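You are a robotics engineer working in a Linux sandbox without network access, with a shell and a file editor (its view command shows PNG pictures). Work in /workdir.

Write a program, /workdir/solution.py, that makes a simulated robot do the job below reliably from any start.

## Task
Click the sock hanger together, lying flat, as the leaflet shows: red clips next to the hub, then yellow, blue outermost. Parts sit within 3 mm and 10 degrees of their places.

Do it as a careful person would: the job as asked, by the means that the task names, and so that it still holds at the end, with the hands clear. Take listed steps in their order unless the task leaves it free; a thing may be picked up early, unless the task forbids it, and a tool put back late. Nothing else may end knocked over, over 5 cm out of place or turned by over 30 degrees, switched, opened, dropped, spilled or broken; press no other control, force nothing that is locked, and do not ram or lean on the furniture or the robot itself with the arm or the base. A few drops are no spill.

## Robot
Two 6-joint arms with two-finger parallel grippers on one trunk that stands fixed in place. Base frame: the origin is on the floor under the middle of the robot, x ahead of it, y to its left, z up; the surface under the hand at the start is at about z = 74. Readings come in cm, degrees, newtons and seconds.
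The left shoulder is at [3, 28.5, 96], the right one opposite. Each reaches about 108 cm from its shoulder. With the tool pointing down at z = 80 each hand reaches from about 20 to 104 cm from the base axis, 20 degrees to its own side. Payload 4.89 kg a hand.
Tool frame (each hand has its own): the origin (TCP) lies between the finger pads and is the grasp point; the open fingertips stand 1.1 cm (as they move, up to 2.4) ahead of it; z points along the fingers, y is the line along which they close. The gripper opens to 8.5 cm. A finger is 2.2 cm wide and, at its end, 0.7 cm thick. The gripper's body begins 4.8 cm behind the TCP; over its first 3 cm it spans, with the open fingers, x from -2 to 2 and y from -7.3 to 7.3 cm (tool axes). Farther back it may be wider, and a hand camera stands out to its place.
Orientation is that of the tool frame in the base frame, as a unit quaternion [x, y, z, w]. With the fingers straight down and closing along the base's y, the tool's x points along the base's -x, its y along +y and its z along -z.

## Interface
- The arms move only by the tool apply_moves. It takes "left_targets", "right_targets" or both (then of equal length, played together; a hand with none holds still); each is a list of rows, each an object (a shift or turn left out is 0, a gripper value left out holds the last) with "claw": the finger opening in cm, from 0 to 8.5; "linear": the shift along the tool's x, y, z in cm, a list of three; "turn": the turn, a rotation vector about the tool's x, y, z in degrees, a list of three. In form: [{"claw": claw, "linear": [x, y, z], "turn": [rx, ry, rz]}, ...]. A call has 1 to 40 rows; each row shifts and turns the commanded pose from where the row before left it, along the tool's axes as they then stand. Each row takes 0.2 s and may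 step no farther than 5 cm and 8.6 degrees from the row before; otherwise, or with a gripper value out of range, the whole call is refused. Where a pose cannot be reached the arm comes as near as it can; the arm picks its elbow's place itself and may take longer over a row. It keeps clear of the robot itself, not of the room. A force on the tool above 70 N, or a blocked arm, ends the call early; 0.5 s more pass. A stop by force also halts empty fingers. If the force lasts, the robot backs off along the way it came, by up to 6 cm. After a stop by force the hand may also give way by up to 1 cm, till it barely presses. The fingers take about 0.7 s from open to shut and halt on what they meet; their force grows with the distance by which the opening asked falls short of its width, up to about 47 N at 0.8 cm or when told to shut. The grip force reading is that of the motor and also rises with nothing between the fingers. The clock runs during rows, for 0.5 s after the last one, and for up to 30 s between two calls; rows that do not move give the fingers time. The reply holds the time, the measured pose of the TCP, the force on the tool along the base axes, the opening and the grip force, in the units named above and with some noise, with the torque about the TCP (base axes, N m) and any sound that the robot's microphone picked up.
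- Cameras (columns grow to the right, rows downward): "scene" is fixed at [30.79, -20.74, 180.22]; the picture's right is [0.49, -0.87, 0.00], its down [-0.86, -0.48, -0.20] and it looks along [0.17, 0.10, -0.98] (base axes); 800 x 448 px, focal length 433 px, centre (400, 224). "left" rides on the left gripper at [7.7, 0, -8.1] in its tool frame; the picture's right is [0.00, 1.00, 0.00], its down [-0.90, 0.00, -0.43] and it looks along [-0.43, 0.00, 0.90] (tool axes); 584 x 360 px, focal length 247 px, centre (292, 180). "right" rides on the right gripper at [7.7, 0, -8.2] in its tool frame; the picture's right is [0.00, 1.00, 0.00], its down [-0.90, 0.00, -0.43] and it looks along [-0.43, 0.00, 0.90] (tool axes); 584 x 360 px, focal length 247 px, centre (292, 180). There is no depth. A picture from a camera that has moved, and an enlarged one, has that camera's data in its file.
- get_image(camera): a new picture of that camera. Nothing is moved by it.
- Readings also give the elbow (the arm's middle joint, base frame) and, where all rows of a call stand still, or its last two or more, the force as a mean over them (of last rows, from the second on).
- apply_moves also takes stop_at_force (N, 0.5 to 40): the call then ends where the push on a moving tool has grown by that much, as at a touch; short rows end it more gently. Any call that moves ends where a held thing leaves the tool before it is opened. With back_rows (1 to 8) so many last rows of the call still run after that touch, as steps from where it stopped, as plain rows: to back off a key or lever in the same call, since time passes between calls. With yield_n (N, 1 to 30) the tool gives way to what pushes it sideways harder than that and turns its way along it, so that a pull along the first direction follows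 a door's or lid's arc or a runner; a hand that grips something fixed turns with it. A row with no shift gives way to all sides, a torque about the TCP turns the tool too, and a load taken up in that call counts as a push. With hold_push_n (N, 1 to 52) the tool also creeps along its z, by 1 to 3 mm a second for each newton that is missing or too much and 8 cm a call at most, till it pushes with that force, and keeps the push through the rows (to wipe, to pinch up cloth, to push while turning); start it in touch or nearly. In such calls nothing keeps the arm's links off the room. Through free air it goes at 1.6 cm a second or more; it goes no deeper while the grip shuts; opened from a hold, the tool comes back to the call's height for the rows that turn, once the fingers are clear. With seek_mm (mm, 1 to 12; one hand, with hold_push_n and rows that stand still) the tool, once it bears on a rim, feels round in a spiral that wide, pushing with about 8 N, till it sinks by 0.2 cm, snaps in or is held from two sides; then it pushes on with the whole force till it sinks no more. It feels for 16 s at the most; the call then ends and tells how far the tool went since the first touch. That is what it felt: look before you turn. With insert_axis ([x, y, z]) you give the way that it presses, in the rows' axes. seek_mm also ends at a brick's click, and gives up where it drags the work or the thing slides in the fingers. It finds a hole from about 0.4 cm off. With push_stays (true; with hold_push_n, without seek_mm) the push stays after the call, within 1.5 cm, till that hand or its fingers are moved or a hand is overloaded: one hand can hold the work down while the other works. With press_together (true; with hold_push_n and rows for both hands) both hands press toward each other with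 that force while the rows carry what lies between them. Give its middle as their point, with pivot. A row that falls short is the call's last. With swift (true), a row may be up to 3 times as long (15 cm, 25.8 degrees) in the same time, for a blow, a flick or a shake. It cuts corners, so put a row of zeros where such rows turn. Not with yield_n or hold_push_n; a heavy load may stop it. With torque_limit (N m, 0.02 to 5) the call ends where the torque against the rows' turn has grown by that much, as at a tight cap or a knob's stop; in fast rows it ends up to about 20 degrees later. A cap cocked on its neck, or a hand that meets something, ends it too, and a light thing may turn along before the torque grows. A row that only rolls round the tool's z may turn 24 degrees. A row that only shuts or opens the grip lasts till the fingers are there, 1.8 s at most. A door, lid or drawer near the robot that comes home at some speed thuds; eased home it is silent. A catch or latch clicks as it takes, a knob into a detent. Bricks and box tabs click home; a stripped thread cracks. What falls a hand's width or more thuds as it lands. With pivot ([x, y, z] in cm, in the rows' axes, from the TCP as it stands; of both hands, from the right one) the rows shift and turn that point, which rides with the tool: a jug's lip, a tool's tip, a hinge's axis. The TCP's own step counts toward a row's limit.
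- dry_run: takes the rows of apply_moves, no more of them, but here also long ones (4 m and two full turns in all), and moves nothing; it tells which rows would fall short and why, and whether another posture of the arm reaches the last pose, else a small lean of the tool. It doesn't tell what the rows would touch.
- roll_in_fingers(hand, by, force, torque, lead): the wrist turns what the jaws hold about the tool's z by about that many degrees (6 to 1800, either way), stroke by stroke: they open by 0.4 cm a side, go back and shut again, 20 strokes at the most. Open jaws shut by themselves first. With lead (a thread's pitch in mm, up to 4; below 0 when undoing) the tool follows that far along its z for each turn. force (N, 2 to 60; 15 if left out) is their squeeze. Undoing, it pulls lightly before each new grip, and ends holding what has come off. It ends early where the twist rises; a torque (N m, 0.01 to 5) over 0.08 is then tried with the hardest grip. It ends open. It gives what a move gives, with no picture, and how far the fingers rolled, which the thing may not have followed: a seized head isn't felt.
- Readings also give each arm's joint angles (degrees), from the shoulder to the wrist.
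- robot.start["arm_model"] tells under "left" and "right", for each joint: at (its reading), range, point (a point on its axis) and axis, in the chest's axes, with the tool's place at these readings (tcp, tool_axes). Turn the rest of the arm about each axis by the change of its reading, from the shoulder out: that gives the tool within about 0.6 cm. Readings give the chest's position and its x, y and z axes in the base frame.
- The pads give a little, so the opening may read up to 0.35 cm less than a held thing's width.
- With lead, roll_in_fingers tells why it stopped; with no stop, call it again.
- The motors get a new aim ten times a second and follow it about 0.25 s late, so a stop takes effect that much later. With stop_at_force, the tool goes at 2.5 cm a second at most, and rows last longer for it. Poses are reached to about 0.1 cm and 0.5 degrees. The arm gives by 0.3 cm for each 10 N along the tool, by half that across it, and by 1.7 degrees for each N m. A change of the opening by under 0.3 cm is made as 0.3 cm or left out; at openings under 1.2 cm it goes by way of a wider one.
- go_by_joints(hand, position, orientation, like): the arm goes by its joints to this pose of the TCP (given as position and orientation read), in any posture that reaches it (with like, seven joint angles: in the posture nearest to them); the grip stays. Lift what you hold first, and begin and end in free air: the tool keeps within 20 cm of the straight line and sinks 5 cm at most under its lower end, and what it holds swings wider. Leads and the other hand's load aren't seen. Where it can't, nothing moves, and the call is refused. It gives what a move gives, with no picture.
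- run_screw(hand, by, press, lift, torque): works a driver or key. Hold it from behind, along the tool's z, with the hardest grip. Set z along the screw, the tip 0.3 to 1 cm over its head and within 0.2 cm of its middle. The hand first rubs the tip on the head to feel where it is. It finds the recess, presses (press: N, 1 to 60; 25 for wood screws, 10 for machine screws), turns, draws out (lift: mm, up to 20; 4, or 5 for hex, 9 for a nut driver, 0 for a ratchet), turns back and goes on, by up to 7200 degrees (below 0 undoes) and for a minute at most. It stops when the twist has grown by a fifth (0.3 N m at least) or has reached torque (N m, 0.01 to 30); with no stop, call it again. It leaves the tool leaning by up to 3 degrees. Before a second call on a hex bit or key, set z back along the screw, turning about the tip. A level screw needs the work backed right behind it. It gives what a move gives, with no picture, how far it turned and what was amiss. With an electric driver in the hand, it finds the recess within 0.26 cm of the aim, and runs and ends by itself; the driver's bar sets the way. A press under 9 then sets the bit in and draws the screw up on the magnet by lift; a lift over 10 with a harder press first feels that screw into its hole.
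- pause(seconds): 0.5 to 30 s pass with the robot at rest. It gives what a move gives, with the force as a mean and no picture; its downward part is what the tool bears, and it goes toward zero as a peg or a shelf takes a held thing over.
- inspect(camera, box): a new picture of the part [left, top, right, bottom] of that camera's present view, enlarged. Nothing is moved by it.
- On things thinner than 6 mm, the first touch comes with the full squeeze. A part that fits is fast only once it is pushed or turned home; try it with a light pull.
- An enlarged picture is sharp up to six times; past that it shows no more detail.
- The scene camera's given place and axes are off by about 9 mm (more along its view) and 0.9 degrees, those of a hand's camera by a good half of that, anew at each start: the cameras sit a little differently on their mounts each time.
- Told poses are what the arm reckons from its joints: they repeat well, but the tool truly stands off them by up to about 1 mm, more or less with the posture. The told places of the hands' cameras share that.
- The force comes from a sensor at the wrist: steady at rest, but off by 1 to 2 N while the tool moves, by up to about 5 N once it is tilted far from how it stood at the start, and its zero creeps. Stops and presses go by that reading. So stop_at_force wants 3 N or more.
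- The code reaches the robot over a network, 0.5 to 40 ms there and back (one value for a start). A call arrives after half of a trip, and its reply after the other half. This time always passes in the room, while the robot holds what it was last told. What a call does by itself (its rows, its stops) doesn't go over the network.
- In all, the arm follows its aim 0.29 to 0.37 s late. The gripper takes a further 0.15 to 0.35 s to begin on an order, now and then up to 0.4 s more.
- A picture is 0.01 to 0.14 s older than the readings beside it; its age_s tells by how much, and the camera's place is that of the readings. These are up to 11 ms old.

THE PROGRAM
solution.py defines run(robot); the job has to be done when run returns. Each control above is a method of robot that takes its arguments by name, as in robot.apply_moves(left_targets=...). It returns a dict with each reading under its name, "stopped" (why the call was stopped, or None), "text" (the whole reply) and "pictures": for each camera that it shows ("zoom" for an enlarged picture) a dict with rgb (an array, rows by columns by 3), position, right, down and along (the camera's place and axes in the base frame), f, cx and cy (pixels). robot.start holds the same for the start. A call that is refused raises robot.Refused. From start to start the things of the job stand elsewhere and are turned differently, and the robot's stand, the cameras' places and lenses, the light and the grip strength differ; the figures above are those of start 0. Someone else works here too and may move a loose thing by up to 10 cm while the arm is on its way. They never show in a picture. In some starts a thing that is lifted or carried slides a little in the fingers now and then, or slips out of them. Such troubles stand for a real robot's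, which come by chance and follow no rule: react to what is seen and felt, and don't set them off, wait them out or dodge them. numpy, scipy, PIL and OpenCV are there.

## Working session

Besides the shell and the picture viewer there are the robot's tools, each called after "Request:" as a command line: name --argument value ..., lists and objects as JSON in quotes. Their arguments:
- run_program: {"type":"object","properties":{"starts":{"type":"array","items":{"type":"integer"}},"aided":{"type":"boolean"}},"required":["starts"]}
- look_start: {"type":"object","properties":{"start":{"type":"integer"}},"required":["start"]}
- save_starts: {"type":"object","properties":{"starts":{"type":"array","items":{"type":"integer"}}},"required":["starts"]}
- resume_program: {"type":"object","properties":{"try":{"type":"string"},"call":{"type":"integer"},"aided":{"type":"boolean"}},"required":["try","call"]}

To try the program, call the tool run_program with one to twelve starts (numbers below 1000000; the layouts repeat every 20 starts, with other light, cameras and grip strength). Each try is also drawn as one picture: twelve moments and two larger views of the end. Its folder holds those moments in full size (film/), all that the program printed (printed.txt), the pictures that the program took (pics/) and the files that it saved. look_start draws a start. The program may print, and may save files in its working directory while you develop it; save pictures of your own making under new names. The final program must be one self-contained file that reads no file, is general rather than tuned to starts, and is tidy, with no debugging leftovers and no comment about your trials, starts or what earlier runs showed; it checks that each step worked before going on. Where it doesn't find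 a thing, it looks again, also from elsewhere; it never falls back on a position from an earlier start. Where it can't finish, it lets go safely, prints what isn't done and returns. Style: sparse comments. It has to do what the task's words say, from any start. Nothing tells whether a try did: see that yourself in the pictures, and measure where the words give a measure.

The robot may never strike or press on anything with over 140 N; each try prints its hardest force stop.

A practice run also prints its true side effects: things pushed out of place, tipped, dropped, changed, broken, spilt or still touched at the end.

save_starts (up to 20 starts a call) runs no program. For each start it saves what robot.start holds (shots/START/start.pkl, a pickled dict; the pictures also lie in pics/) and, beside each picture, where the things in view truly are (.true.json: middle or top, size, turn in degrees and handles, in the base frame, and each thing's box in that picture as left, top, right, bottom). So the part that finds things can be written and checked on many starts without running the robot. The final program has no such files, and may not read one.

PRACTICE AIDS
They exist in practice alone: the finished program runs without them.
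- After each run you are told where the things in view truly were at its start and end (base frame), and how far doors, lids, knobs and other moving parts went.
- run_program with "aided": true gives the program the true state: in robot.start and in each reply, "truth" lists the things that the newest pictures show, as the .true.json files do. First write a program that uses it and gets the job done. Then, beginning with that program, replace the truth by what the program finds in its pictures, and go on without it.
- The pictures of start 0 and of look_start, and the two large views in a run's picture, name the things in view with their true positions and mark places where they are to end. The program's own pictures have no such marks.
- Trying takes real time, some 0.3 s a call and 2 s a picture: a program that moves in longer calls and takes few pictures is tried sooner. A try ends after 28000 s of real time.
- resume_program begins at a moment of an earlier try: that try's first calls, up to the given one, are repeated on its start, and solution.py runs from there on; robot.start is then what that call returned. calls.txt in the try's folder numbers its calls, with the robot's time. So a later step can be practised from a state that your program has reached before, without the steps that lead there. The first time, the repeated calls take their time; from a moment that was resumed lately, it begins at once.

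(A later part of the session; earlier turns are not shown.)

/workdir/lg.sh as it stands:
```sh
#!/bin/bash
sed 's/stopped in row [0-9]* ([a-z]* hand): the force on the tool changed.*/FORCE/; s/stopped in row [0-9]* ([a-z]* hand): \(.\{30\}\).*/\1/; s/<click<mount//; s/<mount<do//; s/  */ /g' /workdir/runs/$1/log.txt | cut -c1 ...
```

```bash
cd /workdir && for s in 330 401 402 404 409; do echo == $s; grep -E "^calibrated|survey lost|residual" runs/023_start$s/log.txt | head -8; done
```

```text
== 330
survey lost ['right arm', 'left arm', 'cover']
  residual 1.7
calibrated left [0.14 -0.19 1.64 | 0.4 0.2 -0.4] table 74.01
  residual 0.6
calibrated right [0.42 -0.20 -0.38 | 0.6 0.2 0.4] table 73.93
== 401
survey lost ['left arm', 'cover', 'red clip of the left arm', 'yellow clip of the left arm', 'blue clip of the right arm', 'blue clip of the left arm']
  residual 2.2
calibrated left [-0.81 0.29 -2.20 | -0.6 1.2 -0.4] table 74.00
== 402
survey lost ['right arm', 'left arm', 'cover']
  residual 1.6
calibrated left [0.43 -0.59 1.62 | 0.7 -1.1 -1.1] table 73.99
  residual 2.1
calibrated right [0.70 -0.72 2.14 | 1.0 -0.9 -1.3] table 73.99
== 404
survey lost ['right arm', 'left arm']
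  residual 1.1
calibrated left [-0.81 -0.67 1.10 | -0.7 -0.7 1.1] table 73.98
  residual 1.0
calibrated right [-0.76 -0.99 0.99 | -1.0 -1.0 0.9] table 74.02
== 409
survey lost []
  residual 1.4
calibrated right [0.53 0.63 -1.38 | 1.3 1.1 1.2] table 73.98
  residual 1.7
calibrated left [0.75 0.47 -1.71 | 1.4 0.5 0.9] table 74.01
```

```bash
cd /workdir; W=150 ./lg.sh 023_start401 | sed -n '/calibrated left/,$p' | grep -v "^ t[0-9]" | sed -n 1,34p | cut -c1-120
```

```text
calibrated left [-0.81 0.29 -2.20 | -0.6 1.2 -0.4] table 74.00
 ov071 calibrate hub score 0.21 n 313 moved [-1.63 -0.23 0.12 | -0.0 -0.1 -0.4] at [62.21 3.14 75.94] yaw -76.0 tilt 0.1
 ov072 calibrate hub score 0.21 n 318 moved [-0.76 -1.11 -0.37 | 0.1 0.0 -3.2] at [62. 2.07 74.53] yaw -78.8 tilt 0.1
 ov073 calibrate hub score 0.22 n 300 moved [-0.95 -0.51 -1.10 | -0.1 -0.1 -1.6] at [62.94 2.38 72.9 ] yaw -77.1 tilt 0.
 ov074 calibrate hub score 0.33 n 306 moved [-0.56 -0.87 -0.38 | 0.1 0.3 -1.2] at [63.1 1.9 72.71] yaw -76.8 tilt 0.3
 ov075 calibrate hub score 0.82 n 294 moved [-0.72 -0.71 -2.07 | -1.1 0.1 -1.3] at [63.63 2.08 70.11] yaw -76.9 tilt 1.1
 ov076 calibrate hub score 0.15 n 272 moved [-0.83 0.67 -0.13 | -0.0 0.1 -3.8] at [63.86 3.35 75.69] yaw -79.4 tilt 0.1
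 ov077 calibrate hub score 0.16 n 263 moved [-1.38 -0.06 0.11 | 0.2 -0.2 0.6] at [63.14 3.3 75.02] yaw -75.0 tilt 0.2
 ov078 calibrate hub score 0.20 n 278 moved [-0.85 -0.13 -0.59 | -0.4 0.0 -5.2] at [63.33 2.37 73.41] yaw -80.7 tilt 0.4
 ov079 calibrate hub score 0.25 n 278 moved [-1.23 -0.07 -0.10 | -0.1 0.1 -7.0] at [63.42 2.37 72.99] yaw -82.5 tilt 0.1
 ov080 calibrate hub score 0.42 n 277 moved [-1.03 0.43 -1.45 | -0.8 -0.2 0.6] at [64.09 1.91 70.73] yaw -75.0 tilt 0.8
>>> Trying again: the hub is not where it was
 ov081 recognise hub score 0.92 n 289 moved [0.17 0.06 -0.32 | -0.2 -0.0 -75.6] at [63.67 1.56 73.98] yaw -75.6 tilt 0.2
 ov082 calibrate hub score 0.17 n 318 moved [-0.46 -0.82 -0.48 | -0.3 -0.1 2.9] at [61.93 1.83 75.33] yaw -72.7 tilt 0.3
 ov083 calibrate hub score 0.19 n 318 moved [-0.48 -1.06 -0.14 | -0.3 0.0 3.7] at [62.1 1.78 74.77] yaw -71.9 tilt 0.3
 ov084 calibrate hub score 0.26 n 312 moved [-0.48 -1.18 -0.17 | -0.3 -0.2 3.9] at [62.41 1.73 73.83] yaw -71.7 tilt 0.4
 ov085 calibrate hub score 0.29 n 300 moved [-0.60 -0.85 -0.42 | -0.3 0.2 -0.3] at [63.11 1.91 72.66] yaw -75.9 tilt 0.4
 ov086 calibrate hub score 0.83 n 294 moved [-0.76 -0.70 -2.10 | -1.2 0.1 -1.3] at [63.63 2.09 70.08] yaw -76.9 tilt 1.2
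 ov087 calibrate hub score 0.17 n 281 moved [1.10 -1.76 0.03 | 0.1 0.2 -2.1] at [61.98 0.84 75.84] yaw -77.7 tilt 0.2
 ov088 calibrate hub score 0.16 n 269 moved [-1.30 0.72 -0.19 | 0.1 0.3 -3.8] at [63.91 3.39 74.72] yaw -79.4 tilt 0.3
 ov089 calibrate hub score 0.23 n 278 moved [-0.81 -0.16 -0.61 | -0.3 0.0 -3.9] at [63.31 2.3 73.39] yaw -79.5 tilt 0.3
 ov090 calibrate hub score 0.27 n 279 moved [-0.47 0.46 -0.45 | 0.0 0.1 -1.5] at [64.12 1.74 72.64] yaw -77.1 tilt 0.1
 ov091 calibrate hub score 0.42 n 277 moved [-1.04 0.45 -1.41 | -0.5 -0.4 -1.8] at [64.1 1.89 70.76] yaw -77.4 tilt 0.6
>>> Trying again: the hub is not where it was
 ov092 recognise hub score 0.91 n 290 moved [0.17 0.05 -0.32 | -0.1 0.0 -75.6] at [63.67 1.55 73.98] yaw -75.6 tilt 0.1
 ov093 calibrate hub score 0.22 n 306 moved [-0.65 -1.00 -0.20 | 0.0 0.2 -1.3] at [61.71 1.97 75.62] yaw -76.9 tilt 0.2
 ov094 calibrate hub score 0.21 n 318 moved [-0.79 -1.17 -0.25 | 0.0 0.1 -2.7] at [61.92 2.04 74.66] yaw -78.3 tilt 0.1
 ov095 calibrate hub score 0.25 n 300 moved [-0.89 -0.71 -0.25 | -0.3 -0.1 -1.4] at [62.76 2.24 73.75] yaw -77.0 tilt 0.
 ov096 calibrate hub score 0.30 n 306 moved [-1.13 -0.96 -0.72 | -0.1 0.0 2.9] at [62.87 2.39 72.37] yaw -72.7 tilt 0.1
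 ov097 calibrate hub score 0.84 n 294 moved [-0.76 -0.70 -2.09 | -1.2 0.1 -1.3] at [63.63 2.08 70.09] yaw -76.9 tilt 1.2
 ov098 calibrate hub score 0.16 n 247 moved [-1.46 0.66 -0.02 | 0.1 0.0 -0.6] at [63.69 3.92 75.8 ] yaw -76.1 tilt 0.1
 ov099 calibrate hub score 0.15 n 268 moved [-1.31 0.70 -0.16 | 0.0 0.2 -3.4] at [63.9 3.39 74.75] yaw -79.0 tilt 0.2
 ov100 calibrate hub score 0.22 n 278 moved [-0.79 -0.17 -0.57 | -0.5 0.1 -4.2] at [63.31 2.28 73.43] yaw -79.8 tilt 0.5
 ov101 calibrate hub score 0.22 n 278 moved [-1.23 -0.12 -0.15 | 0.3 0.1 -6.3] at [63.37 2.32 72.94] yaw -81.9 tilt 0.3
```

```bash
cd /workdir && W=150 ./lg.sh 023_start402 | sed -n '/MOUNTED right arm/,$p' | grep -v "recognise" | sed -n 1,50p | cut -c1-135
```

```text
MOUNTED right arm real 260
 t213 l move<travel<search [ 4.6040e+01 -3.0000e-02 1.0797e+02] yaw -0 miss [ 0.04 -0.03 -0.02] F [ 0.8 0.1 -0.1] w 8.47 
 ov079 mirrored right arm score 0.54 n 361 moved [0.11 0.02 -0.03 | 0.5 -0.4 -0.2] at [62.06 21.36 74.51] yaw -81.4 tilt 0.4
 t220 l move<travel<pick [64.02 8.38 83.43] yaw -81 miss [-0.03 0.06 0.02] F [1. 0. 0.2] w 3.65 
 ov080 measure left arm score 0.91 n 294 moved [0.17 -0.15 0.00 | 0.0 -0.1 -0.2] at [64.13 6.84 74.49] yaw -81.5 tilt 0.1
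 ov081 measure left arm score 0.66 n 297 moved [0.46 -0.16 0.00 | -0.2 0.0 -0.1] at [64.17 6.56 73.99] yaw -81.4 tilt 0.2
 t222 l move<pick<click [63.96 8.19 79.45] yaw -81 miss [0.02 0.06 0.06] F [0.7 0.6 0.6] w 3.65 
 t224 l feel<pick<click [63.94 8.16 77.5 ] yaw -81 miss [-0. 0.03 0.01] F [ 0.5 -0.6 0.5] w 3.65 
 t226 l grip<pick<click [63.94 8.16 77.51] yaw -81 miss [-0. 0.03 0.02] F [ 0.3 -0.2 1. ] w 2.2 
 ov082 pick held left arm score 0.94 n 174 moved [-0.01 0.12 -0.00 | 0.1 -0.1 0.3]
 t229 l move<carry<thread [40.69 9.78 80.17] yaw -110 miss [-0. 0.14 -0.05] F [0.8 0.2 0.3] w 2.2 
 ov083 thread held left arm score 0.98 n 174 moved [-0.00 0.00 -0.00 | 0.0 -0.0 0.1]
 ov084 thread hub score 0.89 n 189 moved [-0.01 0.03 0.00 | 0.1 -0.2 -0.0] at [44.53 7.15 73.99] yaw -109.8 tilt 0.2
 t231 l move<thread<click [45.68 10.51 80.15] yaw -110 miss [-0.03 0.02 -0.06] F [ 0.7 -0.3 -0.1] w 2.2 
 t234 l feel<thread<click [45.77 10.49 77.97] yaw -110 miss [ 0.07 -0. 1.25] F [ 0.8 -0.5 1.1] w 2.2 FORCE
 t236 l move<carry<thread [40.68 9.72 80.29] yaw -111 miss [-0.04 0.07 0.07] F [1. 0.1 0.1] w 2.2 
 ov085 thread held left arm score 0.98 n 175 moved [-0.05 0.02 -0.05 | 0.5 3.4 0.3]
 ov086 thread hub score 0.86 n 196 moved [0.02 -0.01 0.01 | 0.2 -0.2 0.1] at [44.52 7.14 73.99] yaw -109.7 tilt 0.2
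 t238 l move<thread<click [45.71 10.49 80.18] yaw -110 miss [ 0. 0.04 -0.06] F [ 0.4 -0.4 -0.2] w 2.2 
 t241 l feel<thread<click [45.71 10.44 78.24] yaw -111 miss [ 0. -0.02 1.53] F [-0.3 0. 0. ] w 2.2 FORCE
 t243 l move<carry<thread [40.78 9.78 80.25] yaw -110 miss [0.02 0.02 0.05] F [ 0.7 -0.1 -0.6] w 2.2 
 ov087 thread held left arm score 0.98 n 170 moved [-0.02 0.01 -0.03 | 0.5 1.7 0.1]
 ov088 thread hub score 0.88 n 192 moved [-0.02 -0.02 0.00 | 0.1 -0.2 -0.0] at [44.51 7.16 73.99] yaw -109.8 tilt 0.2
 t245 l move<thread<click [45.8 10.79 80.25] yaw -110 miss [-0.03 0.01 0.03] F [ 0.4 -0.2 -1.3] w 2.2 
 t248 l feel<thread<click [45.77 10.83 78.44] yaw -110 miss [-0.05 0.05 1.77] F [ 0.3 -0.5 0. ] w 2.2 FORCE
 THREAD False above seat [-0.17 -0.06 1.45 | 0.0 0.1 0.1]
 t250 l move<carry<put_down [35.48 13.51 80.21] yaw -106 miss [ 0.05 -0.05 0.03] F [ 1.1 -0.1 0. ] w 2.2 
 t254 l feel<put_down<put_aside [35.41 13.54 76.97] yaw -106 miss [-0.03 -0. 1.48] F [ 0.7 -0.4 0.1] w 2.2 FORCE
 t256 l let_go<put_down<put_aside [35.41 13.55 76.96] yaw -106 miss [ 0. 0.01 -0.01] F [ 0.2 -0.3 0. ] w 3.19 
 t258 l move<let_go<put_down [35.36 13.56 83. ] yaw -106 miss [-0.05 0.02 0.03] F [ 0.1 -0.2 0. ] w 3.19 
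>>> Trying again: the left arm needs another grip
 t263 l move<travel<search [33.58 19.09 89.97] yaw -0 miss [-0.02 -0.01 -0.02] F [ 0.4 -0.4 -0.1] w 8.51 
 ov105 mirrored right arm score 0.47 n 400 moved [0.09 -0.06 0.05 | 1.0 0.3 0.5] at [38.73 26.2 74.08] yaw -104.5 tilt 0.5
 t271 l move<travel<pick [35.37 13.45 82.95] yaw -105 miss [-0. 0.03 -0.04] F [-0.2 -0.1 0.2] w 3.61 
 ov106 measure left arm score 0.53 n 290 moved [-0.20 0.04 -0.00 | 0.1 -0.1 -0.0] at [35.13 12.35 74.48] yaw -105.0 tilt 0.1
 ov107 measure left arm score 0.91 n 292 moved [0.03 0.03 -0.01 | 0.1 -0.1 -0.0] at [35.06 12.12 73.98] yaw -105.0 tilt 0.2
 t273 l move<pick<click [35.37 13.44 78.86] yaw -105 miss [-0.03 0.06 -0.02] F [ 0.5 0.5 -0.1] w 3.61 
 t276 l feel<pick<click [35.37 13.43 77.02] yaw -105 miss [-0.03 0.05 0.04] F [ 0.7 -0.8 0.6] w 3.61 
 t278 l grip<pick<click [35.37 13.43 77.02] yaw -105 miss [-0.03 0.05 0.04] F [ 0.6 -0.5 0.8] w 2.2 
 ov108 pick held left arm score 0.98 n 175 moved [0.00 0.04 -0.01 | 0.1 0.0 0.3]
 t280 l move<carry<thread [40.7 9.69 80.15] yaw -110 miss [-0.01 -0.01 -0.06] F [0.3 0.5 0.5] w 2.2 
 ov109 thread held left arm score 0.98 n 174 moved [0.00 0.00 0.00 | 0.0 -0.1 0.0]
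 ov110 thread hub score 0.87 n 193 moved [0.02 0.01 0.01 | 0.1 -0.1 -0.0] at [44.51 7.15 73.99] yaw -109.8 tilt 0.2
 t282 l move<thread<click [45.63 10.55 80.19] yaw -110 miss [-0.07 0.03 -0. ] F [-0.2 -0.7 0.3] w 2.2 
 t285 l feel<thread<click [45.74 10.47 77.94] yaw -110 miss [ 0.06 -0.06 1.23] F [ 0.6 -0.2 0.6] w 2.2 FORCE
 t287 l move<carry<thread [40.72 9.82 80.29] yaw -110 miss [0.01 0.13 0.08] F [ 1. -0.4 0. ] w 2.2 
 ov111 thread held left arm score 0.98 n 175 moved [-0.04 0.01 -0.05 | 0.4 2.9 0.3]
 ov112 thread hub score 0.88 n 189 moved [0.01 0.01 0.01 | 0.1 -0.1 0.1] at [44.52 7.13 73.99] yaw -109.8 tilt 0.2
 t289 l move<thread<click [45.69 10.59 80.23] yaw -110 miss [-0.03 0.09 -0.01] F [ 0. 0.3 -0.4] w 2.2 
 t291 l feel<thread<click [45.65 10.53 78.38] yaw -110 miss [-0.06 0.01 1.69] F [ 0.2 -0.5 -0.2] w 2.2 FORCE
```

```bash
cd /workdir; ls; wc -l dev/*.py; cat mk.sh; ls runs | tail -30
```

```text
__pycache__
ctx.sh
dev
lg.sh
mk.sh
pics
runs
shots
solution.py
start0
   246 dev/a_geom.py
    18 dev/arms.py
   256 dev/b_vis.py
    39 dev/base.py
    26 dev/bias.py
    72 dev/bundle.py
   138 dev/c_hand.py
     8 dev/cam.py
   599 dev/d_job.py
    67 dev/dbg.py
    23 dev/e1.py
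    42 dev/e2.py
    22 dev/e3.py
    28 dev/e4.py
    71 dev/e5.py
     8 dev/e6.py
     3 dev/e7.py
     5 dev/ed.py
     8 dev/mont.py
    18 dev/odd.py
    27 dev/off.py
    45 dev/refine.py
    11 dev/resume.py
    43 dev/sab.py
    16 dev/t_col.py
    25 dev/t_plan.py
    24 dev/t_spot.py
    10 dev/tr.py
   161 dev/vis0.py
    18 dev/yawtab.py
  2077 total
#!/bin/bash
cd /workdir
if [ "$1" = final ]; then cat dev/a_geom.py dev/b_vis.py dev/c_hand.py dev/d_job.py > solution.py
else cat dev/a_geom.py dev/b_vis.py dev/c_hand.py dev/d_job.py dev/dbg.py $@ > solution.py; fi
python3 -m py_compile solution.py && wc -l solution.py
018_start15
018_start4
018_start43
019_start110
019_start114
019_start4
019_start43
020_start110
020_start114
020_start116
020_start135
020_start4
020_start43
022_start320
022_start323
022_start324
022_start325
022_start326
022_start328
022_start330
022_start331
022_start333
022_start334
022_start336
022_start337
023_start330
023_start401
023_start402
023_start404
023_start409
```

```bash
cd /workdir; cat dev/a_geom.py dev/b_vis.py
```

```text
"""Clicks the sock hanger together. Lengths are in cm, forces in N; poses are 4x4 matrices."""
import copy

import cv2
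import numpy as np
from numpy.linalg import inv, norm
from scipy.optimize import least_squares
from scipy.spatial import ConvexHull
from scipy.spatial.transform import Rotation

UP = np.array([0.0, 0.0, 1.0])
DOWN = np.diag([-1.0, 1.0, -1.0, 1.0])
DEG = np.pi / 180


def unit(v):
    v = np.asarray(v, float)
    return v / (norm(v, axis=-1, keepdims=True) + 1e-12)


def frame(p=(0, 0, 0), yaw=0.0, rot=None):
    T = np.eye(4)
    T[:3, 3] = p
    T[:3, :3] = Rotation.from_rotvec(UP * yaw * DEG).as_matrix() if rot is None else rot
    return T


def nudge(d):
    return frame(d[:3], rot=Rotation.from_rotvec(d[3:]).as_matrix())


def spin(axis, degrees):
    return frame(rot=Rotation.from_euler(axis, degrees, degrees=True).as_matrix())


def gap(T):
    return np.r_[T[:3, 3], Rotation.from_matrix(T[:3, :3]).as_rotvec()]


def at(T, points):
    return np.asarray(points, float) @ T[:3, :3].T + T[:3, 3]


def raised(T, dz):
    return frame((0, 0, dz)) @ T


def yaw_of(T):
    return np.arctan2(T[1, 0] - T[0, 1], T[0, 0] + T[1, 1]) / DEG


def tilt_of(T):
    return np.arccos(np.clip(T[2, 2], -1, 1)) / DEG


def levelled(T, z):
    return frame((*T[:2, 3], z), yaw_of(T))


def about(point, turn):
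    return frame(point) @ turn @ frame(-np.asarray(point))


def wrap(degrees):
    return (degrees + 180) % 360 - 180


def rect(x0, x1, y0, y1):
    (x0, x1), (y0, y1) = sorted((x0, x1)), sorted((y0, y1))
    return [(x0, y0), (x1, y0), (x1, y1), (x0, y1)]


# ---------------------------------------------------------------- shapes of the parts

class Shape:
    """Points on a part's edges, with the faces that meet there, and its convex pieces."""

    def __init__(self):
        self.rows, self.solids, self.outlines = [], [], []

    def edge(self, a, b, n1, n2, rounding=0.0, pitch=0.15):
        a, b = np.array(a, float), np.array(b, float)
        length = norm(b - a)
        n = max(1, round((length - 2 * rounding) / (pitch if length < 4 else 2 * pitch)))
        end = min(0.3, (rounding + 0.04) / length)
        for t in end + (1 - 2 * end) * (np.arange(n) + 0.5) / n:
            self.rows.append(np.r_[a + t * (b - a), unit(b - a), unit(n1), unit(n2), rounding])

    def ring(self, centre, radius, n1, n2, n, rounding=0.0, arc=(0, 360)):
        for a in (arc[0] + (arc[1] - arc[0]) * (np.arange(n) + 0.5) / n) * DEG:
            out = np.array([np.cos(a), np.sin(a), 0])
            faces = [unit(k[0] * out + k[1] * UP) for k in (n1, n2)]
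            self.rows.append(np.r_[centre + radius * out, np.cross(UP, out), faces[0], faces[1], rounding])

    def prism(self, poly, z0, z1, rounding=0.0, inset=0.0, edges='top bottom posts', roof=(0, 1)):
        low = np.c_[np.array(poly, float), np.full(len(poly), z0)]
        out = np.cross(unit(np.roll(low, -1, 0) - low), UP)
        before = np.roll(out, 1, 0)
        high = low + UP * (z1 - z0) - inset * (out + before) / (1 + (out * before).sum(1))[:, None]
        side = unit(out * (z1 - z0) + UP * inset)
        for i in range(len(low)):
            j = (i + 1) % len(low)
            if 'top' in edges:
                self.edge(high[i], high[j], out[i] * roof[0] + UP * roof[1], side[i], rounding)
            if 'bottom' in edges:
                self.edge(low[i], low[j], -UP, side[i], rounding)
            if 'posts' in edges:
                self.edge(low[i], high[i], side[i - 1], side[i], rounding)
        self.solids.append(np.r_[np.c_[side, (side * low).sum(1)], [[0, 0, 1, z1], [0, 0, -1, -z0]]])
        self.outlines.append(np.r_[low, high])

    def stud(self, x, y, hx, hy, z0, z1, z2, chamfer):
        base = rect(x - hx, x + hx, y - hy, y + hy)
        self.prism(base, z0, z1, roof=(z2 - z1, chamfer))
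        self.prism(base, z1, z2, inset=chamfer, edges='top')

    def tab(self, x0, x1, y0, y1, hx, hy, z0, z1):
        """A block with an eye through it at the origin."""
        self.prism(rect(x0, x1, y0, y1), z0, z1, 0.1)
        self.solids.pop()
        for bar in ((x0, -hx, y0, y1), (hx, x1, y0, y1), (x0, x1, y0, -hy), (x0, x1, hy, y1)):
            self.prism(rect(*bar), z0, z1, edges='')
        corners = np.array(rect(-hx, hx, -hy, hy))
        for a, b in zip(corners, np.roll(corners, -1, 0)):
            for z, face in ((z1, UP), (z0, -UP)):
                self.edge([*a, z], [*b, z], face, [*-(a + b), 0], pitch=0.07)

    def disc(self, radius, z0, z1, n, chamfer=0.0):
        self.ring(UP * z0, radius, (0, -1), (1, 0), n)
        self.ring(UP * (z1 - chamfer), radius, (1, 0), (1, 1) if chamfer else (0, 1), n)
        if chamfer:
            self.ring(UP * z1, radius - chamfer, (0, 1), (1, 1), n // 3)
        a = np.arange(16) * np.pi / 8
        self.prism(radius * np.c_[np.cos(a), np.sin(a)], z0, z1 - chamfer, edges='')

    def finish(self, skin):
        rows = np.array(self.rows)
        self.point, self.along, self.n1, self.n2 = (rows[:, k:k + 3] for k in (0, 3, 6, 9))
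        self.rounding = rows[:, 12]
        self.corners = np.concatenate(self.outlines)
        self.middle = (self.corners.min(0) + self.corners.max(0)) / 2
        self.radius = norm((self.corners - self.middle)[:, :2], axis=1).max()
        self.skin = np.array(skin, float).reshape(-1, 3)
        return self


def joined(pieces):
    s = Shape()
    for shape, T in pieces:
        turn = T[:3, :3].T
        s.rows += list(np.c_[at(T, shape.point), shape.along @ turn, shape.n1 @ turn, shape.n2 @ turn, shape.rounding])
        s.solids += [np.c_[p[:, :3] @ turn, p[:, 3] + p[:, :3] @ turn @ T[:3, 3]] for p in shape.solids]
        s.outlines += [at(T, outline) for outline in shape.outlines]
    return s.finish([])


def hub_shape():
    s = Shape()
    s.disc(3.5, 0, 0.445, 72)
    s.disc(0.4, 0.445, 2.1, 12, 0.12)
    studs = [(2.1, 0), (-2.1, 0), (0, 2.4)]
    for x, y in studs:
        s.stud(x, y, 0.6, 0.45, 0.445, 1.16, 1.35, 0.115)
    s.prism([(2, -1.4), (-2, -1.4), (-2, -2.6), (-1.07, -3.15), (0, -3.34), (1.07, -3.15), (2, -2.6)], 0.445, 1.42, 0.1)
    return s.finish([(x + d, y, 1.35) for x, y in studs for d in (-0.2, 0, 0.2)])


def arm_shape(side):
    s = Shape()
    s.tab(*sorted((-1.2 * side, 2 * side)), -1.1, 1.1, 0.65, 0.5, 0.49, 1.4)
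    near, far = 1.6 * side, 15.8 * side
    s.prism(rect(near, far, -1.6, 1.08), 0, 0.46, 0.1, edges='bottom')
    s.edge((near, -1.6, 0.46), (far, -1.6, 0.46), UP, (0, -1, 0), 0.1)
    s.edge((far, -1.6, 0.46), (far, 0.3, 0.46), UP, (side, 0, 0), 0.1)
    s.edge((near, -1.6, 0.46), (near, -1.1, 0.46), UP, (-side, 0, 0), 0.1)
    s.prism(rect(1.9 * side, far, 0.32, 1.08), 0, 1.35, 0.1, edges='top posts')
    for x in (5, 9.5, 14):
        s.stud(x * side, -0.8, 0.354, 0.354, 0.46, 1.035, 1.19, 0.1)
    return s.finish([(x * side, 0.7, 1.35) for x in (-0.9, 1.2, 3.3, 7.2, 11.7, 15)])


def hook_shape():
    s = Shape()
    s.tab(-1.15, 1.15, -1.15, 1.6, 0.65, 0.5, 0.49, 1.4)
    s.prism(rect(-0.49, 0.49, 1.5, 5.08), 0.03, 1.14, 0.1)
    for z, k in ((0.03, -1), (1.14, 1)):
        s.ring((0, 7.23, z), 2.9, (1, 0), (0, k), 50, 0.1, (-75, 170))
        s.ring((0, 7.23, z), 2.0, (-1, 0), (0, k), 40, 0.1, (-80, 170))
    arc = np.linspace(-90, 174, 12) * DEG
    for a, b in zip(arc, arc[1:]):
        piece = ((2.05, a), (2.9, a), (2.9, b), (2.05, b))
        s.prism([(r * np.cos(t), 7.2 + r * np.sin(t)) for r, t in piece], 0, 1.14, edges='')
    return s.finish([(2.45 * np.cos(t), 7.2 + 2.45 * np.sin(t), 1.14) for t in arc[:-1]] + [(0, y, 1.14) for y in (1, 2, 3)])


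def cover_shape():
    s = Shape()
    s.disc(2.71, 0, 1.01, 72, 0.2)
    return s.finish([(x, y, 1) for x in (-1.3, 0, 1.3) for y in (-1.3, 0, 1.3)])


def clip_shape():
    s = Shape()
    s.tab(-0.9, 0.9, -1.2, 0.85, 0.4, 0.4, 0.47, 1.16)
    body = [(-0.9, -1.1), (-0.9, -4.82), (-0.55, -7), (0.55, -7), (0.9, -4.82), (0.9, -1.1)]
    s.prism(body, 0, 1.16, edges='bottom posts')
    for a, b in zip(body, body[1:]):
        s.edge((*a, 1.16), (*b, 1.16), UP, (b[1] - a[1], a[0] - b[0], 0))
    for k in (1, -1):
        for z, face in ((1.16, UP), (0, -UP)):
            s.edge((0.466 * k, -1.1, z), (0.25 * k, -3.3, z), face, (-k, 0, 0))
    s.ring((0, -3.6, 1.16), 0.32, (1, 0), (0, 1), 12)
    return s.finish([(x, y, 1.16) for x in (-0.6, 0.6) for y in (0.6, -0.7, -2.5, -3.5, -4.5)])


SHAPES = {'hub': hub_shape(), 'left arm': arm_shape(-1), 'right arm': arm_shape(1),
          'hook': hook_shape(), 'cover': cover_shape(), 'clip': clip_shape()}


def tip(width):
    """How far the fingertips stand ahead of the TCP at this opening."""
    return np.sqrt(5.75 ** 2 - (width / 2 - 0.55) ** 2) - 3.32


def gripper_shape(width):
    s, end, half = Shape(), tip(width), width / 2
    for k in (1, -1):
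        s.prism(rect(-1.1, 1.1, k * half, k * (half + 0.75)), end - 3.9, end, edges='')
        s.prism(rect(-0.9, 0.9, k * (half + 0.7), k * (half + 1.4)), end - 4, end - 0.6, edges='')
        link = [(x, k * y, z) for x in (-1.5, 1.5)
                for y, z in ((half + 0.2, end - 3.8), (half + 4, end - 3.8), (0.6, -6), (7.5, -6))]
        s.solids.append(ConvexHull(link).equations * (1, 1, 1, -1))
    s.prism(rect(-2, 2, -7.5, 7.5), -14, -4.8, edges='')
    return s


def blocked(points, eye, solids, grow=0.0):
    """Which of the points the solids hide from the eye."""
    hit, ray = np.zeros(len(points), bool), eye - points
    for planes in solids:
        room, rate = planes[:, 3] + grow - points @ planes[:, :3].T, ray @ planes[:, :3].T
        t = room / np.where(np.abs(rate) < 1e-9, 1e-9, rate)
        hit |= np.where(rate < 0, t, 0).max(1) < np.where(rate >= 0, t, 1).min(1)
    return hit


# ---------------------------------------------------------------- seeing

CELL = 0.25
# How far a fit may shift (cm) and turn (rad) a part from where it is expected.
FIRM = (0.05, 0.05, 0.02, 0.005, 0.005, 0.02)
FLAT = (2, 2, 0.03, 0.01, 0.01, 0.3)
LEVEL = (2, 2, 0.6, 0.03, 0.03, 0.3)
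LOOSE = (2, 2, 0.6, 0.1, 0.1, 0.3)
GRID = np.dstack(np.meshgrid(np.arange(20, 105, CELL), np.arange(-75, 75, CELL), indexing='ij'))


def square(side):
    return np.ones((side, side), np.uint8)


def stamp(pieces, size=GRID.shape[:2], origin=GRID[0, 0]):
    """The cells that these shapes cover, seen from above."""
    canvas = np.zeros(size, np.uint8)
    for shape, pose in pieces:
        for outline in shape.outlines:
            corners = np.round((at(pose, outline)[:, :2] - origin)[:, ::-1] / CELL * 8).astype(np.int32)
            cv2.fillConvexPoly(canvas, cv2.convexHull(corners), 1, shift=3)
    return canvas


def distances(cells):
    """For each marked cell, how far it is to the nearest unmarked one."""
    return CELL * cv2.distanceTransform(cells.astype(np.uint8), cv2.DIST_L2, 5)


def read_map(cells, points):
    k = np.clip(np.round((points[..., :2] - GRID[0, 0]) / CELL).astype(int), 0, np.array(cells.shape) - 1)
    return cells[k[..., 0], k[..., 1]]


def tint(rgb, colour):
    """How strongly pixels show a colour; near zero or below for wood and grey."""
    r, g, b = np.moveaxis(np.asarray(rgb, np.float32), -1, 0)
    light = np.maximum(np.maximum(r, g), b) + 25
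    if colour == 'teal':
        return (g - r - np.maximum(b - g, 0) - np.maximum(g - b, 0) / 2) / light
    if colour == 'blue':
        return (np.minimum(b - r, 2 * (b - g))) / light
    if colour == 'red':
        return (r - g - np.abs(g - b)) / light
    if colour == 'yellow':
        return (g - b - 1.5 * np.abs(r - g)) / light
    dark = np.minimum(r, b) + 25
    return np.log(dark / 280) / 2 + 0.6 * dark / light


class View:
    """A picture with its camera's pose, and the shapes that stand in the way."""

    def __init__(self, picture, fix, blockers=()):
        self.rgb, self.f = picture['rgb'], picture['f']
        self.centre = np.array([picture['cx'], picture['cy']]) - 0.5
        axes = np.array([picture['right'], picture['down'], picture['along']]).T
        self.told = frame(picture['position'], rot=Rotation.from_matrix(axes).as_matrix())
        self.pose = self.told @ fix
        self.blockers = list(blockers)
        c = self.rgb.astype(np.float32)
        self.tones = cv2.GaussianBlur(np.dstack(
            [c.mean(2), 1.5 * (c[..., 0] - c[..., 1]), 1.5 * (c[..., 2] - c[..., :2].mean(2))]), (0, 0), 0.8)

    def pixel(self, in_camera):
        return self.f * in_camera[..., :2] / np.maximum(in_camera[..., 2:], 0.5) + self.centre

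    def project(self, points):
        return self.pixel(at(inv(self.pose), points))

    def scale(self, point):
        return self.f / max(1.0, at(inv(self.pose), point)[2])

    def shows(self, points, blockers=()):
        u, (h, w) = self.project(points), self.rgb.shape[:2]
        ok = (u[:, 0] > 4) & (u[:, 0] < w - 5) & (u[:, 1] > 4) & (u[:, 1] < h - 5)
        for shape, pose in [*self.blockers, *blockers]:
            back = inv(pose)
            ok[ok] = ~blocked(at(back, points[ok]), at(back, self.pose[:3, 3]), shape.solids, 0.08)
        return ok

    def edges(self, shape, pose, blockers=()):
        """The edge points that should show: in the part's frame, in the picture, and their normals there."""
        to_camera = inv(self.pose) @ pose
        eye = inv(to_camera)[:3, 3]
        sight = unit(eye - shape.point)
        f1, f2 = (sight * shape.n1).sum(1), (sight * shape.n2).sum(1)
        rim, ridge = (f1 > 0) != (f2 > 0), unit(shape.n1 + shape.n2)
        ok = (np.maximum(f1, f2) > 0.12) & (rim | (shape.rounding == 0))
        ok[ok] = ~blocked((shape.point + 0.03 * ridge + 0.02 * sight)[ok], eye, shape.solids)
        graze = unit(np.cross(shape.along, sight))
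        graze *= np.sign((graze * ridge).sum(1))[:, None]
        points = shape.point + shape.rounding[:, None] * (graze - shape.n1 - shape.n2)
        ok[ok] = self.shows(at(pose, points[ok]), blockers)
        u = self.pixel(at(to_camera, points[ok]))
        t = unit(self.pixel(at(to_camera, (points + 0.01 * shape.along)[ok])) - u)
        return points[ok], u, np.c_[-t[:, 1], t[:, 0]]

    def steps(self, u, normal, reach):
        """Offset and strength of the likeliest step in tone along each normal."""
        k = int(np.ceil(reach)) + 2
        s, side = np.arange(-k, k + 1.0), normal[:, ::-1] * (-1, 1)
        profile = 0
        for shift in (-2, 0, 2):
            grid = ((u + shift * side)[:, None] + s[:, None] * normal[:, None]).astype(np.float32)
            profile = profile + cv2.remap(self.tones, grid, None, cv2.INTER_LINEAR, borderMode=cv2.BORDER_REPLICATE)
        slope = norm(profile[:, 2:] - profile[:, :-2], axis=2) / 6
        a, b, c, s = slope[:, :-2], slope[:, 1:-1], slope[:, 2:], s[2:-2]
        merit = np.where((b >= a) & (b > c) & (b > 2), np.sqrt(b) * np.exp(-(s / reach) ** 2), 0)
        pick = np.arange(len(u)), merit.argmax(1)
        a, b, c = a[pick], b[pick], c[pick]
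        return s[pick[1]] + np.clip((a - c) / 2 / np.minimum(a - 2 * b + c, -1e-6), -0.5, 0.5), b * (merit[pick] > 0)

    def colour_at(self, shape, pose, blockers=()):
        points = at(pose, shape.skin)
        u = np.round(self.project(points[self.shows(points, blockers)])).astype(int)
        return np.median(self.rgb[u[:, 1], u[:, 0]], axis=0) if len(u) else None

    def scan(self, shape, guess, shifts, turns, grain, blockers=(), keep=3):
        """The poses, among these shifts and turns of a guess, whose edges best match the picture."""
        blur = max(0.8, 0.5 * grain * self.scale(at(guess, shape.middle)))
        smooth = cv2.GaussianBlur(self.tones, (0, 0), blur)
        gx, gy = (cv2.Sobel(smooth, cv2.CV_32F, *d) * (blur + 0.6) / 8 for d in ((1, 0), (0, 1)))
        tensor = np.dstack([(gx * gx - gy * gy).sum(2), 2 * (gx * gy).sum(2)])
        found = []
        for turn in turns:
            pose = turn @ guess
            points, _, n = self.edges(shape, pose, blockers)
            if len(points) < 20:
                continue
            every = slice(None, None, 1 + len(points) // 250)
            points, n = at(pose, points[every]), n[every]
            grid = self.project(points[None] + shifts[:, None]).astype(np.float32)
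            t = cv2.remap(tensor, grid, None, cv2.INTER_LINEAR)
            across = t[..., 0] * (n[:, 0] ** 2 - n[:, 1] ** 2) + t[..., 1] * 2 * n[:, 0] * n[:, 1]
            across = np.sqrt(np.maximum(across, 0))
            merit = (across / (across + 10)).mean(1)
            found += [(merit[k], frame(shifts[k]) @ pose) for k in np.argsort(-merit)[:12]]
        best = []
        for _, pose in sorted(found, key=lambda item: -item[0]):
            if all(norm(at(pose, shape.corners) - at(other, shape.corners), axis=1).mean() > 2.5 * grain for other in best):
                best.append(pose)
            if len(best) == keep:
                break
        return best

    def fit(self, shape, pose, prior, spread, blockers=(), reaches=(0.2, 0.14, 0.1, 0.07, 0.05, 0.05)):
        """Pulls a pose onto the picture's edges; spread says how far it may leave the prior."""
        stiff = np.diag(np.asarray(spread, float) ** -2)
        for reach in reaches:
            points, u, n = self.edges(shape, pose, blockers)
            if len(points) < 20:
                return Match(pose, 0.0, np.zeros((6, 6)), len(points))
            to_camera = inv(self.pose) @ pose
            q = at(to_camera, points)
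            k = self.f / np.median(q[:, 2])
            offset, strength = self.steps(u, n, max(1.5, reach * k))
            pull = (np.c_[n, -(n * q[:, :2]).sum(1) / q[:, 2]] * self.f / q[:, 2:]) @ to_camera[:3, :3]
            J, move, soft = np.c_[pull, np.cross(points, pull)], np.zeros(6), max(0.7, 0.3 * reach * k)
            for power in (0.5, 0.5, 1, 2, 2):
                w = np.minimum(strength / 12, 1) / (1 + ((offset - J @ move) / soft) ** 2) ** power / (3 * soft) ** 2
                info = J.T @ (w[:, None] * J)
                move = np.linalg.solve(info + stiff, J.T @ (w * offset) - stiff @ gap(inv(prior) @ pose))
            pose = pose @ nudge(move)
        agree = (strength > 0) & (np.abs(offset - J @ move) < max(1.0, 0.025 * k))
        return Match(pose, agree.mean(), info, len(points))

    def best(self, shape, guesses, grain, spread, blockers):
        reaches = (2 * grain, 1.4 * grain, grain, 0.1, 0.07, 0.05, 0.05)
        matches = [self.fit(shape, pose, pose, spread, blockers, reaches) for pose in guesses]
        return likeliest(matches)

    def find(self, shape, guess, span=0.8, yaws=(0, -3, 3), spread=FLAT, blockers=()):
        """The best match for a part that lies about as guessed."""
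        middle = at(guess, shape.middle)
        grain = max(0.1, span / 12, 1.5 / self.scale(middle))
        line = np.arange(-np.ceil(span / grain), np.ceil(span / grain) + 1) * grain
        shifts = np.array([(x, y, 0) for x in line for y in line])
        turns = [about(middle, frame(yaw=yaw)) for yaw in yaws]
        return self.best(shape, self.scan(shape, guess, shifts, turns, grain, blockers), grain, spread, blockers)

    def find_held(self, shape, held, spread=FIRM):
        """The best match for a part between the pads, which it may have slid or pivoted along."""
        guess = self.tool @ held
        match = self.best(shape, [guess], 0.1, spread, ())
        if match.score > 0.92:
            return match
        match = match.unless(self.best(shape, [guess], 0.1, LOOSE, ()))
        if match.score > 0.8:
            return match
        line = np.arange(-12, 13) * 0.12
        shifts = np.array([(x, 0, z) for x in line for z in line[8:]]) @ self.tool[:3, :3].T
        turns = [self.tool @ spin('y', pitch) @ inv(self.tool) for pitch in range(-30, 31, 3)]
        return match.unless(self.best(shape, self.scan(shape, guess, shifts, turns, 0.12, keep=6), 0.12, LOOSE, ()))

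    def plan(self, z):
        """The picture laid out on the grid at this height, and the cells that it shows."""
        points = np.dstack([GRID, np.full(GRID.shape[:2], z)])
        rgb = cv2.remap(self.rgb, self.project(points).astype(np.float32), None, cv2.INTER_LINEAR)
        seen = self.shows(points[::2, ::2].reshape(-1, 3)).reshape(len(GRID) // 2, -1).astype(np.uint8)
        return rgb, cv2.erode(cv2.resize(seen, GRID.shape[1::-1]), square(3)) > 0

    def spot(self, shape, colour, z, ignore, keep=3):
        """Rough poses where the picture has this colour in this outline, likeliest first."""
        rgb, seen = self.plan(z + 0.8)
        seen &= ~ignore
        if seen.sum() < 500:
            return []
        shade = tint(rgb, colour)
        usual = np.median(shade[seen])
        shade = np.clip(shade - (usual if colour == 'white' else max(usual, 0.03)), 0, 0.6 if colour == 'white' else 0.3) * seen
        half = int(shape.radius / CELL) + 6
        poses = [frame(yaw=yaw) @ frame(-shape.middle * (1, 1, 0))
                 for yaw in np.linspace(0, 360, 1 if colour == 'white' else int(9 * shape.radius), endpoint=False)]
        top, which = np.full(seen.shape, -1.0), np.zeros(seen.shape, int)
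        for k, pose in enumerate(poses):
            inside = stamp([(shape, pose)], (2 * half + 1,) * 2, -half * CELL)
            ring = cv2.dilate(inside, square(7)) - cv2.dilate(inside, square(3))
            merit = cv2.filter2D(shade, -1, inside / inside.sum() - ring / ring.sum())
            which[merit > top] = k
            top = np.maximum(top, merit)
        found = []
        while len(found) < keep and top.max() > 0.05:
            cell = np.unravel_index(top.argmax(), top.shape)
            found.append((top[cell], frame((*GRID[cell], z)) @ poses[which[cell]]))
            top[cv2.dilate(stamp([(shape, found[-1][1])]), square(9)) > 0] = -1
        return found

    def wood(self, z):
        """The cells that show the table top's warm colour, and those where an edge runs."""
        rgb, seen = self.plan(z)
        c = cv2.GaussianBlur(rgb.astype(np.float32), (0, 0), 1.2)
        fingers = (c.max(2) < 55) & (cv2.erode(seen.astype(np.uint8), square(33)) == 0)
        seen = cv2.erode((seen & ~fingers).astype(np.uint8), square(13)) > 0
        warmth = (c[..., 0] + c[..., 1] - 2 * c[..., 2]) / (c[..., 0] + c[..., 1] + 30)
        light = np.log(c.mean(2) + 20)
        slope = np.hypot(cv2.Sobel(light, cv2.CV_32F, 1, 0), cv2.Sobel(light, cv2.CV_32F, 0, 1)) / 8
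        usual = np.percentile(warmth[seen & (norm(GRID - (58, 0), axis=2) < 30)], 70)
        return seen & (warmth > 0.7 * usual), seen & (slope > 0.07)


class Match:
    def __init__(self, pose, score, info, count):
        self.pose, self.score, self.info, self.count = pose, score, info, count
        self.evidence = (score - 0.4) * np.sqrt(count)

    def unless(self, other):
        """This match, unless the other is clearly better."""
        return other if other.evidence > self.evidence + 1.2 else self


def likeliest(matches):
    return max(matches, key=lambda match: match.evidence, default=Match(np.eye(4), 0.0, np.zeros((6, 6)), 0))
```

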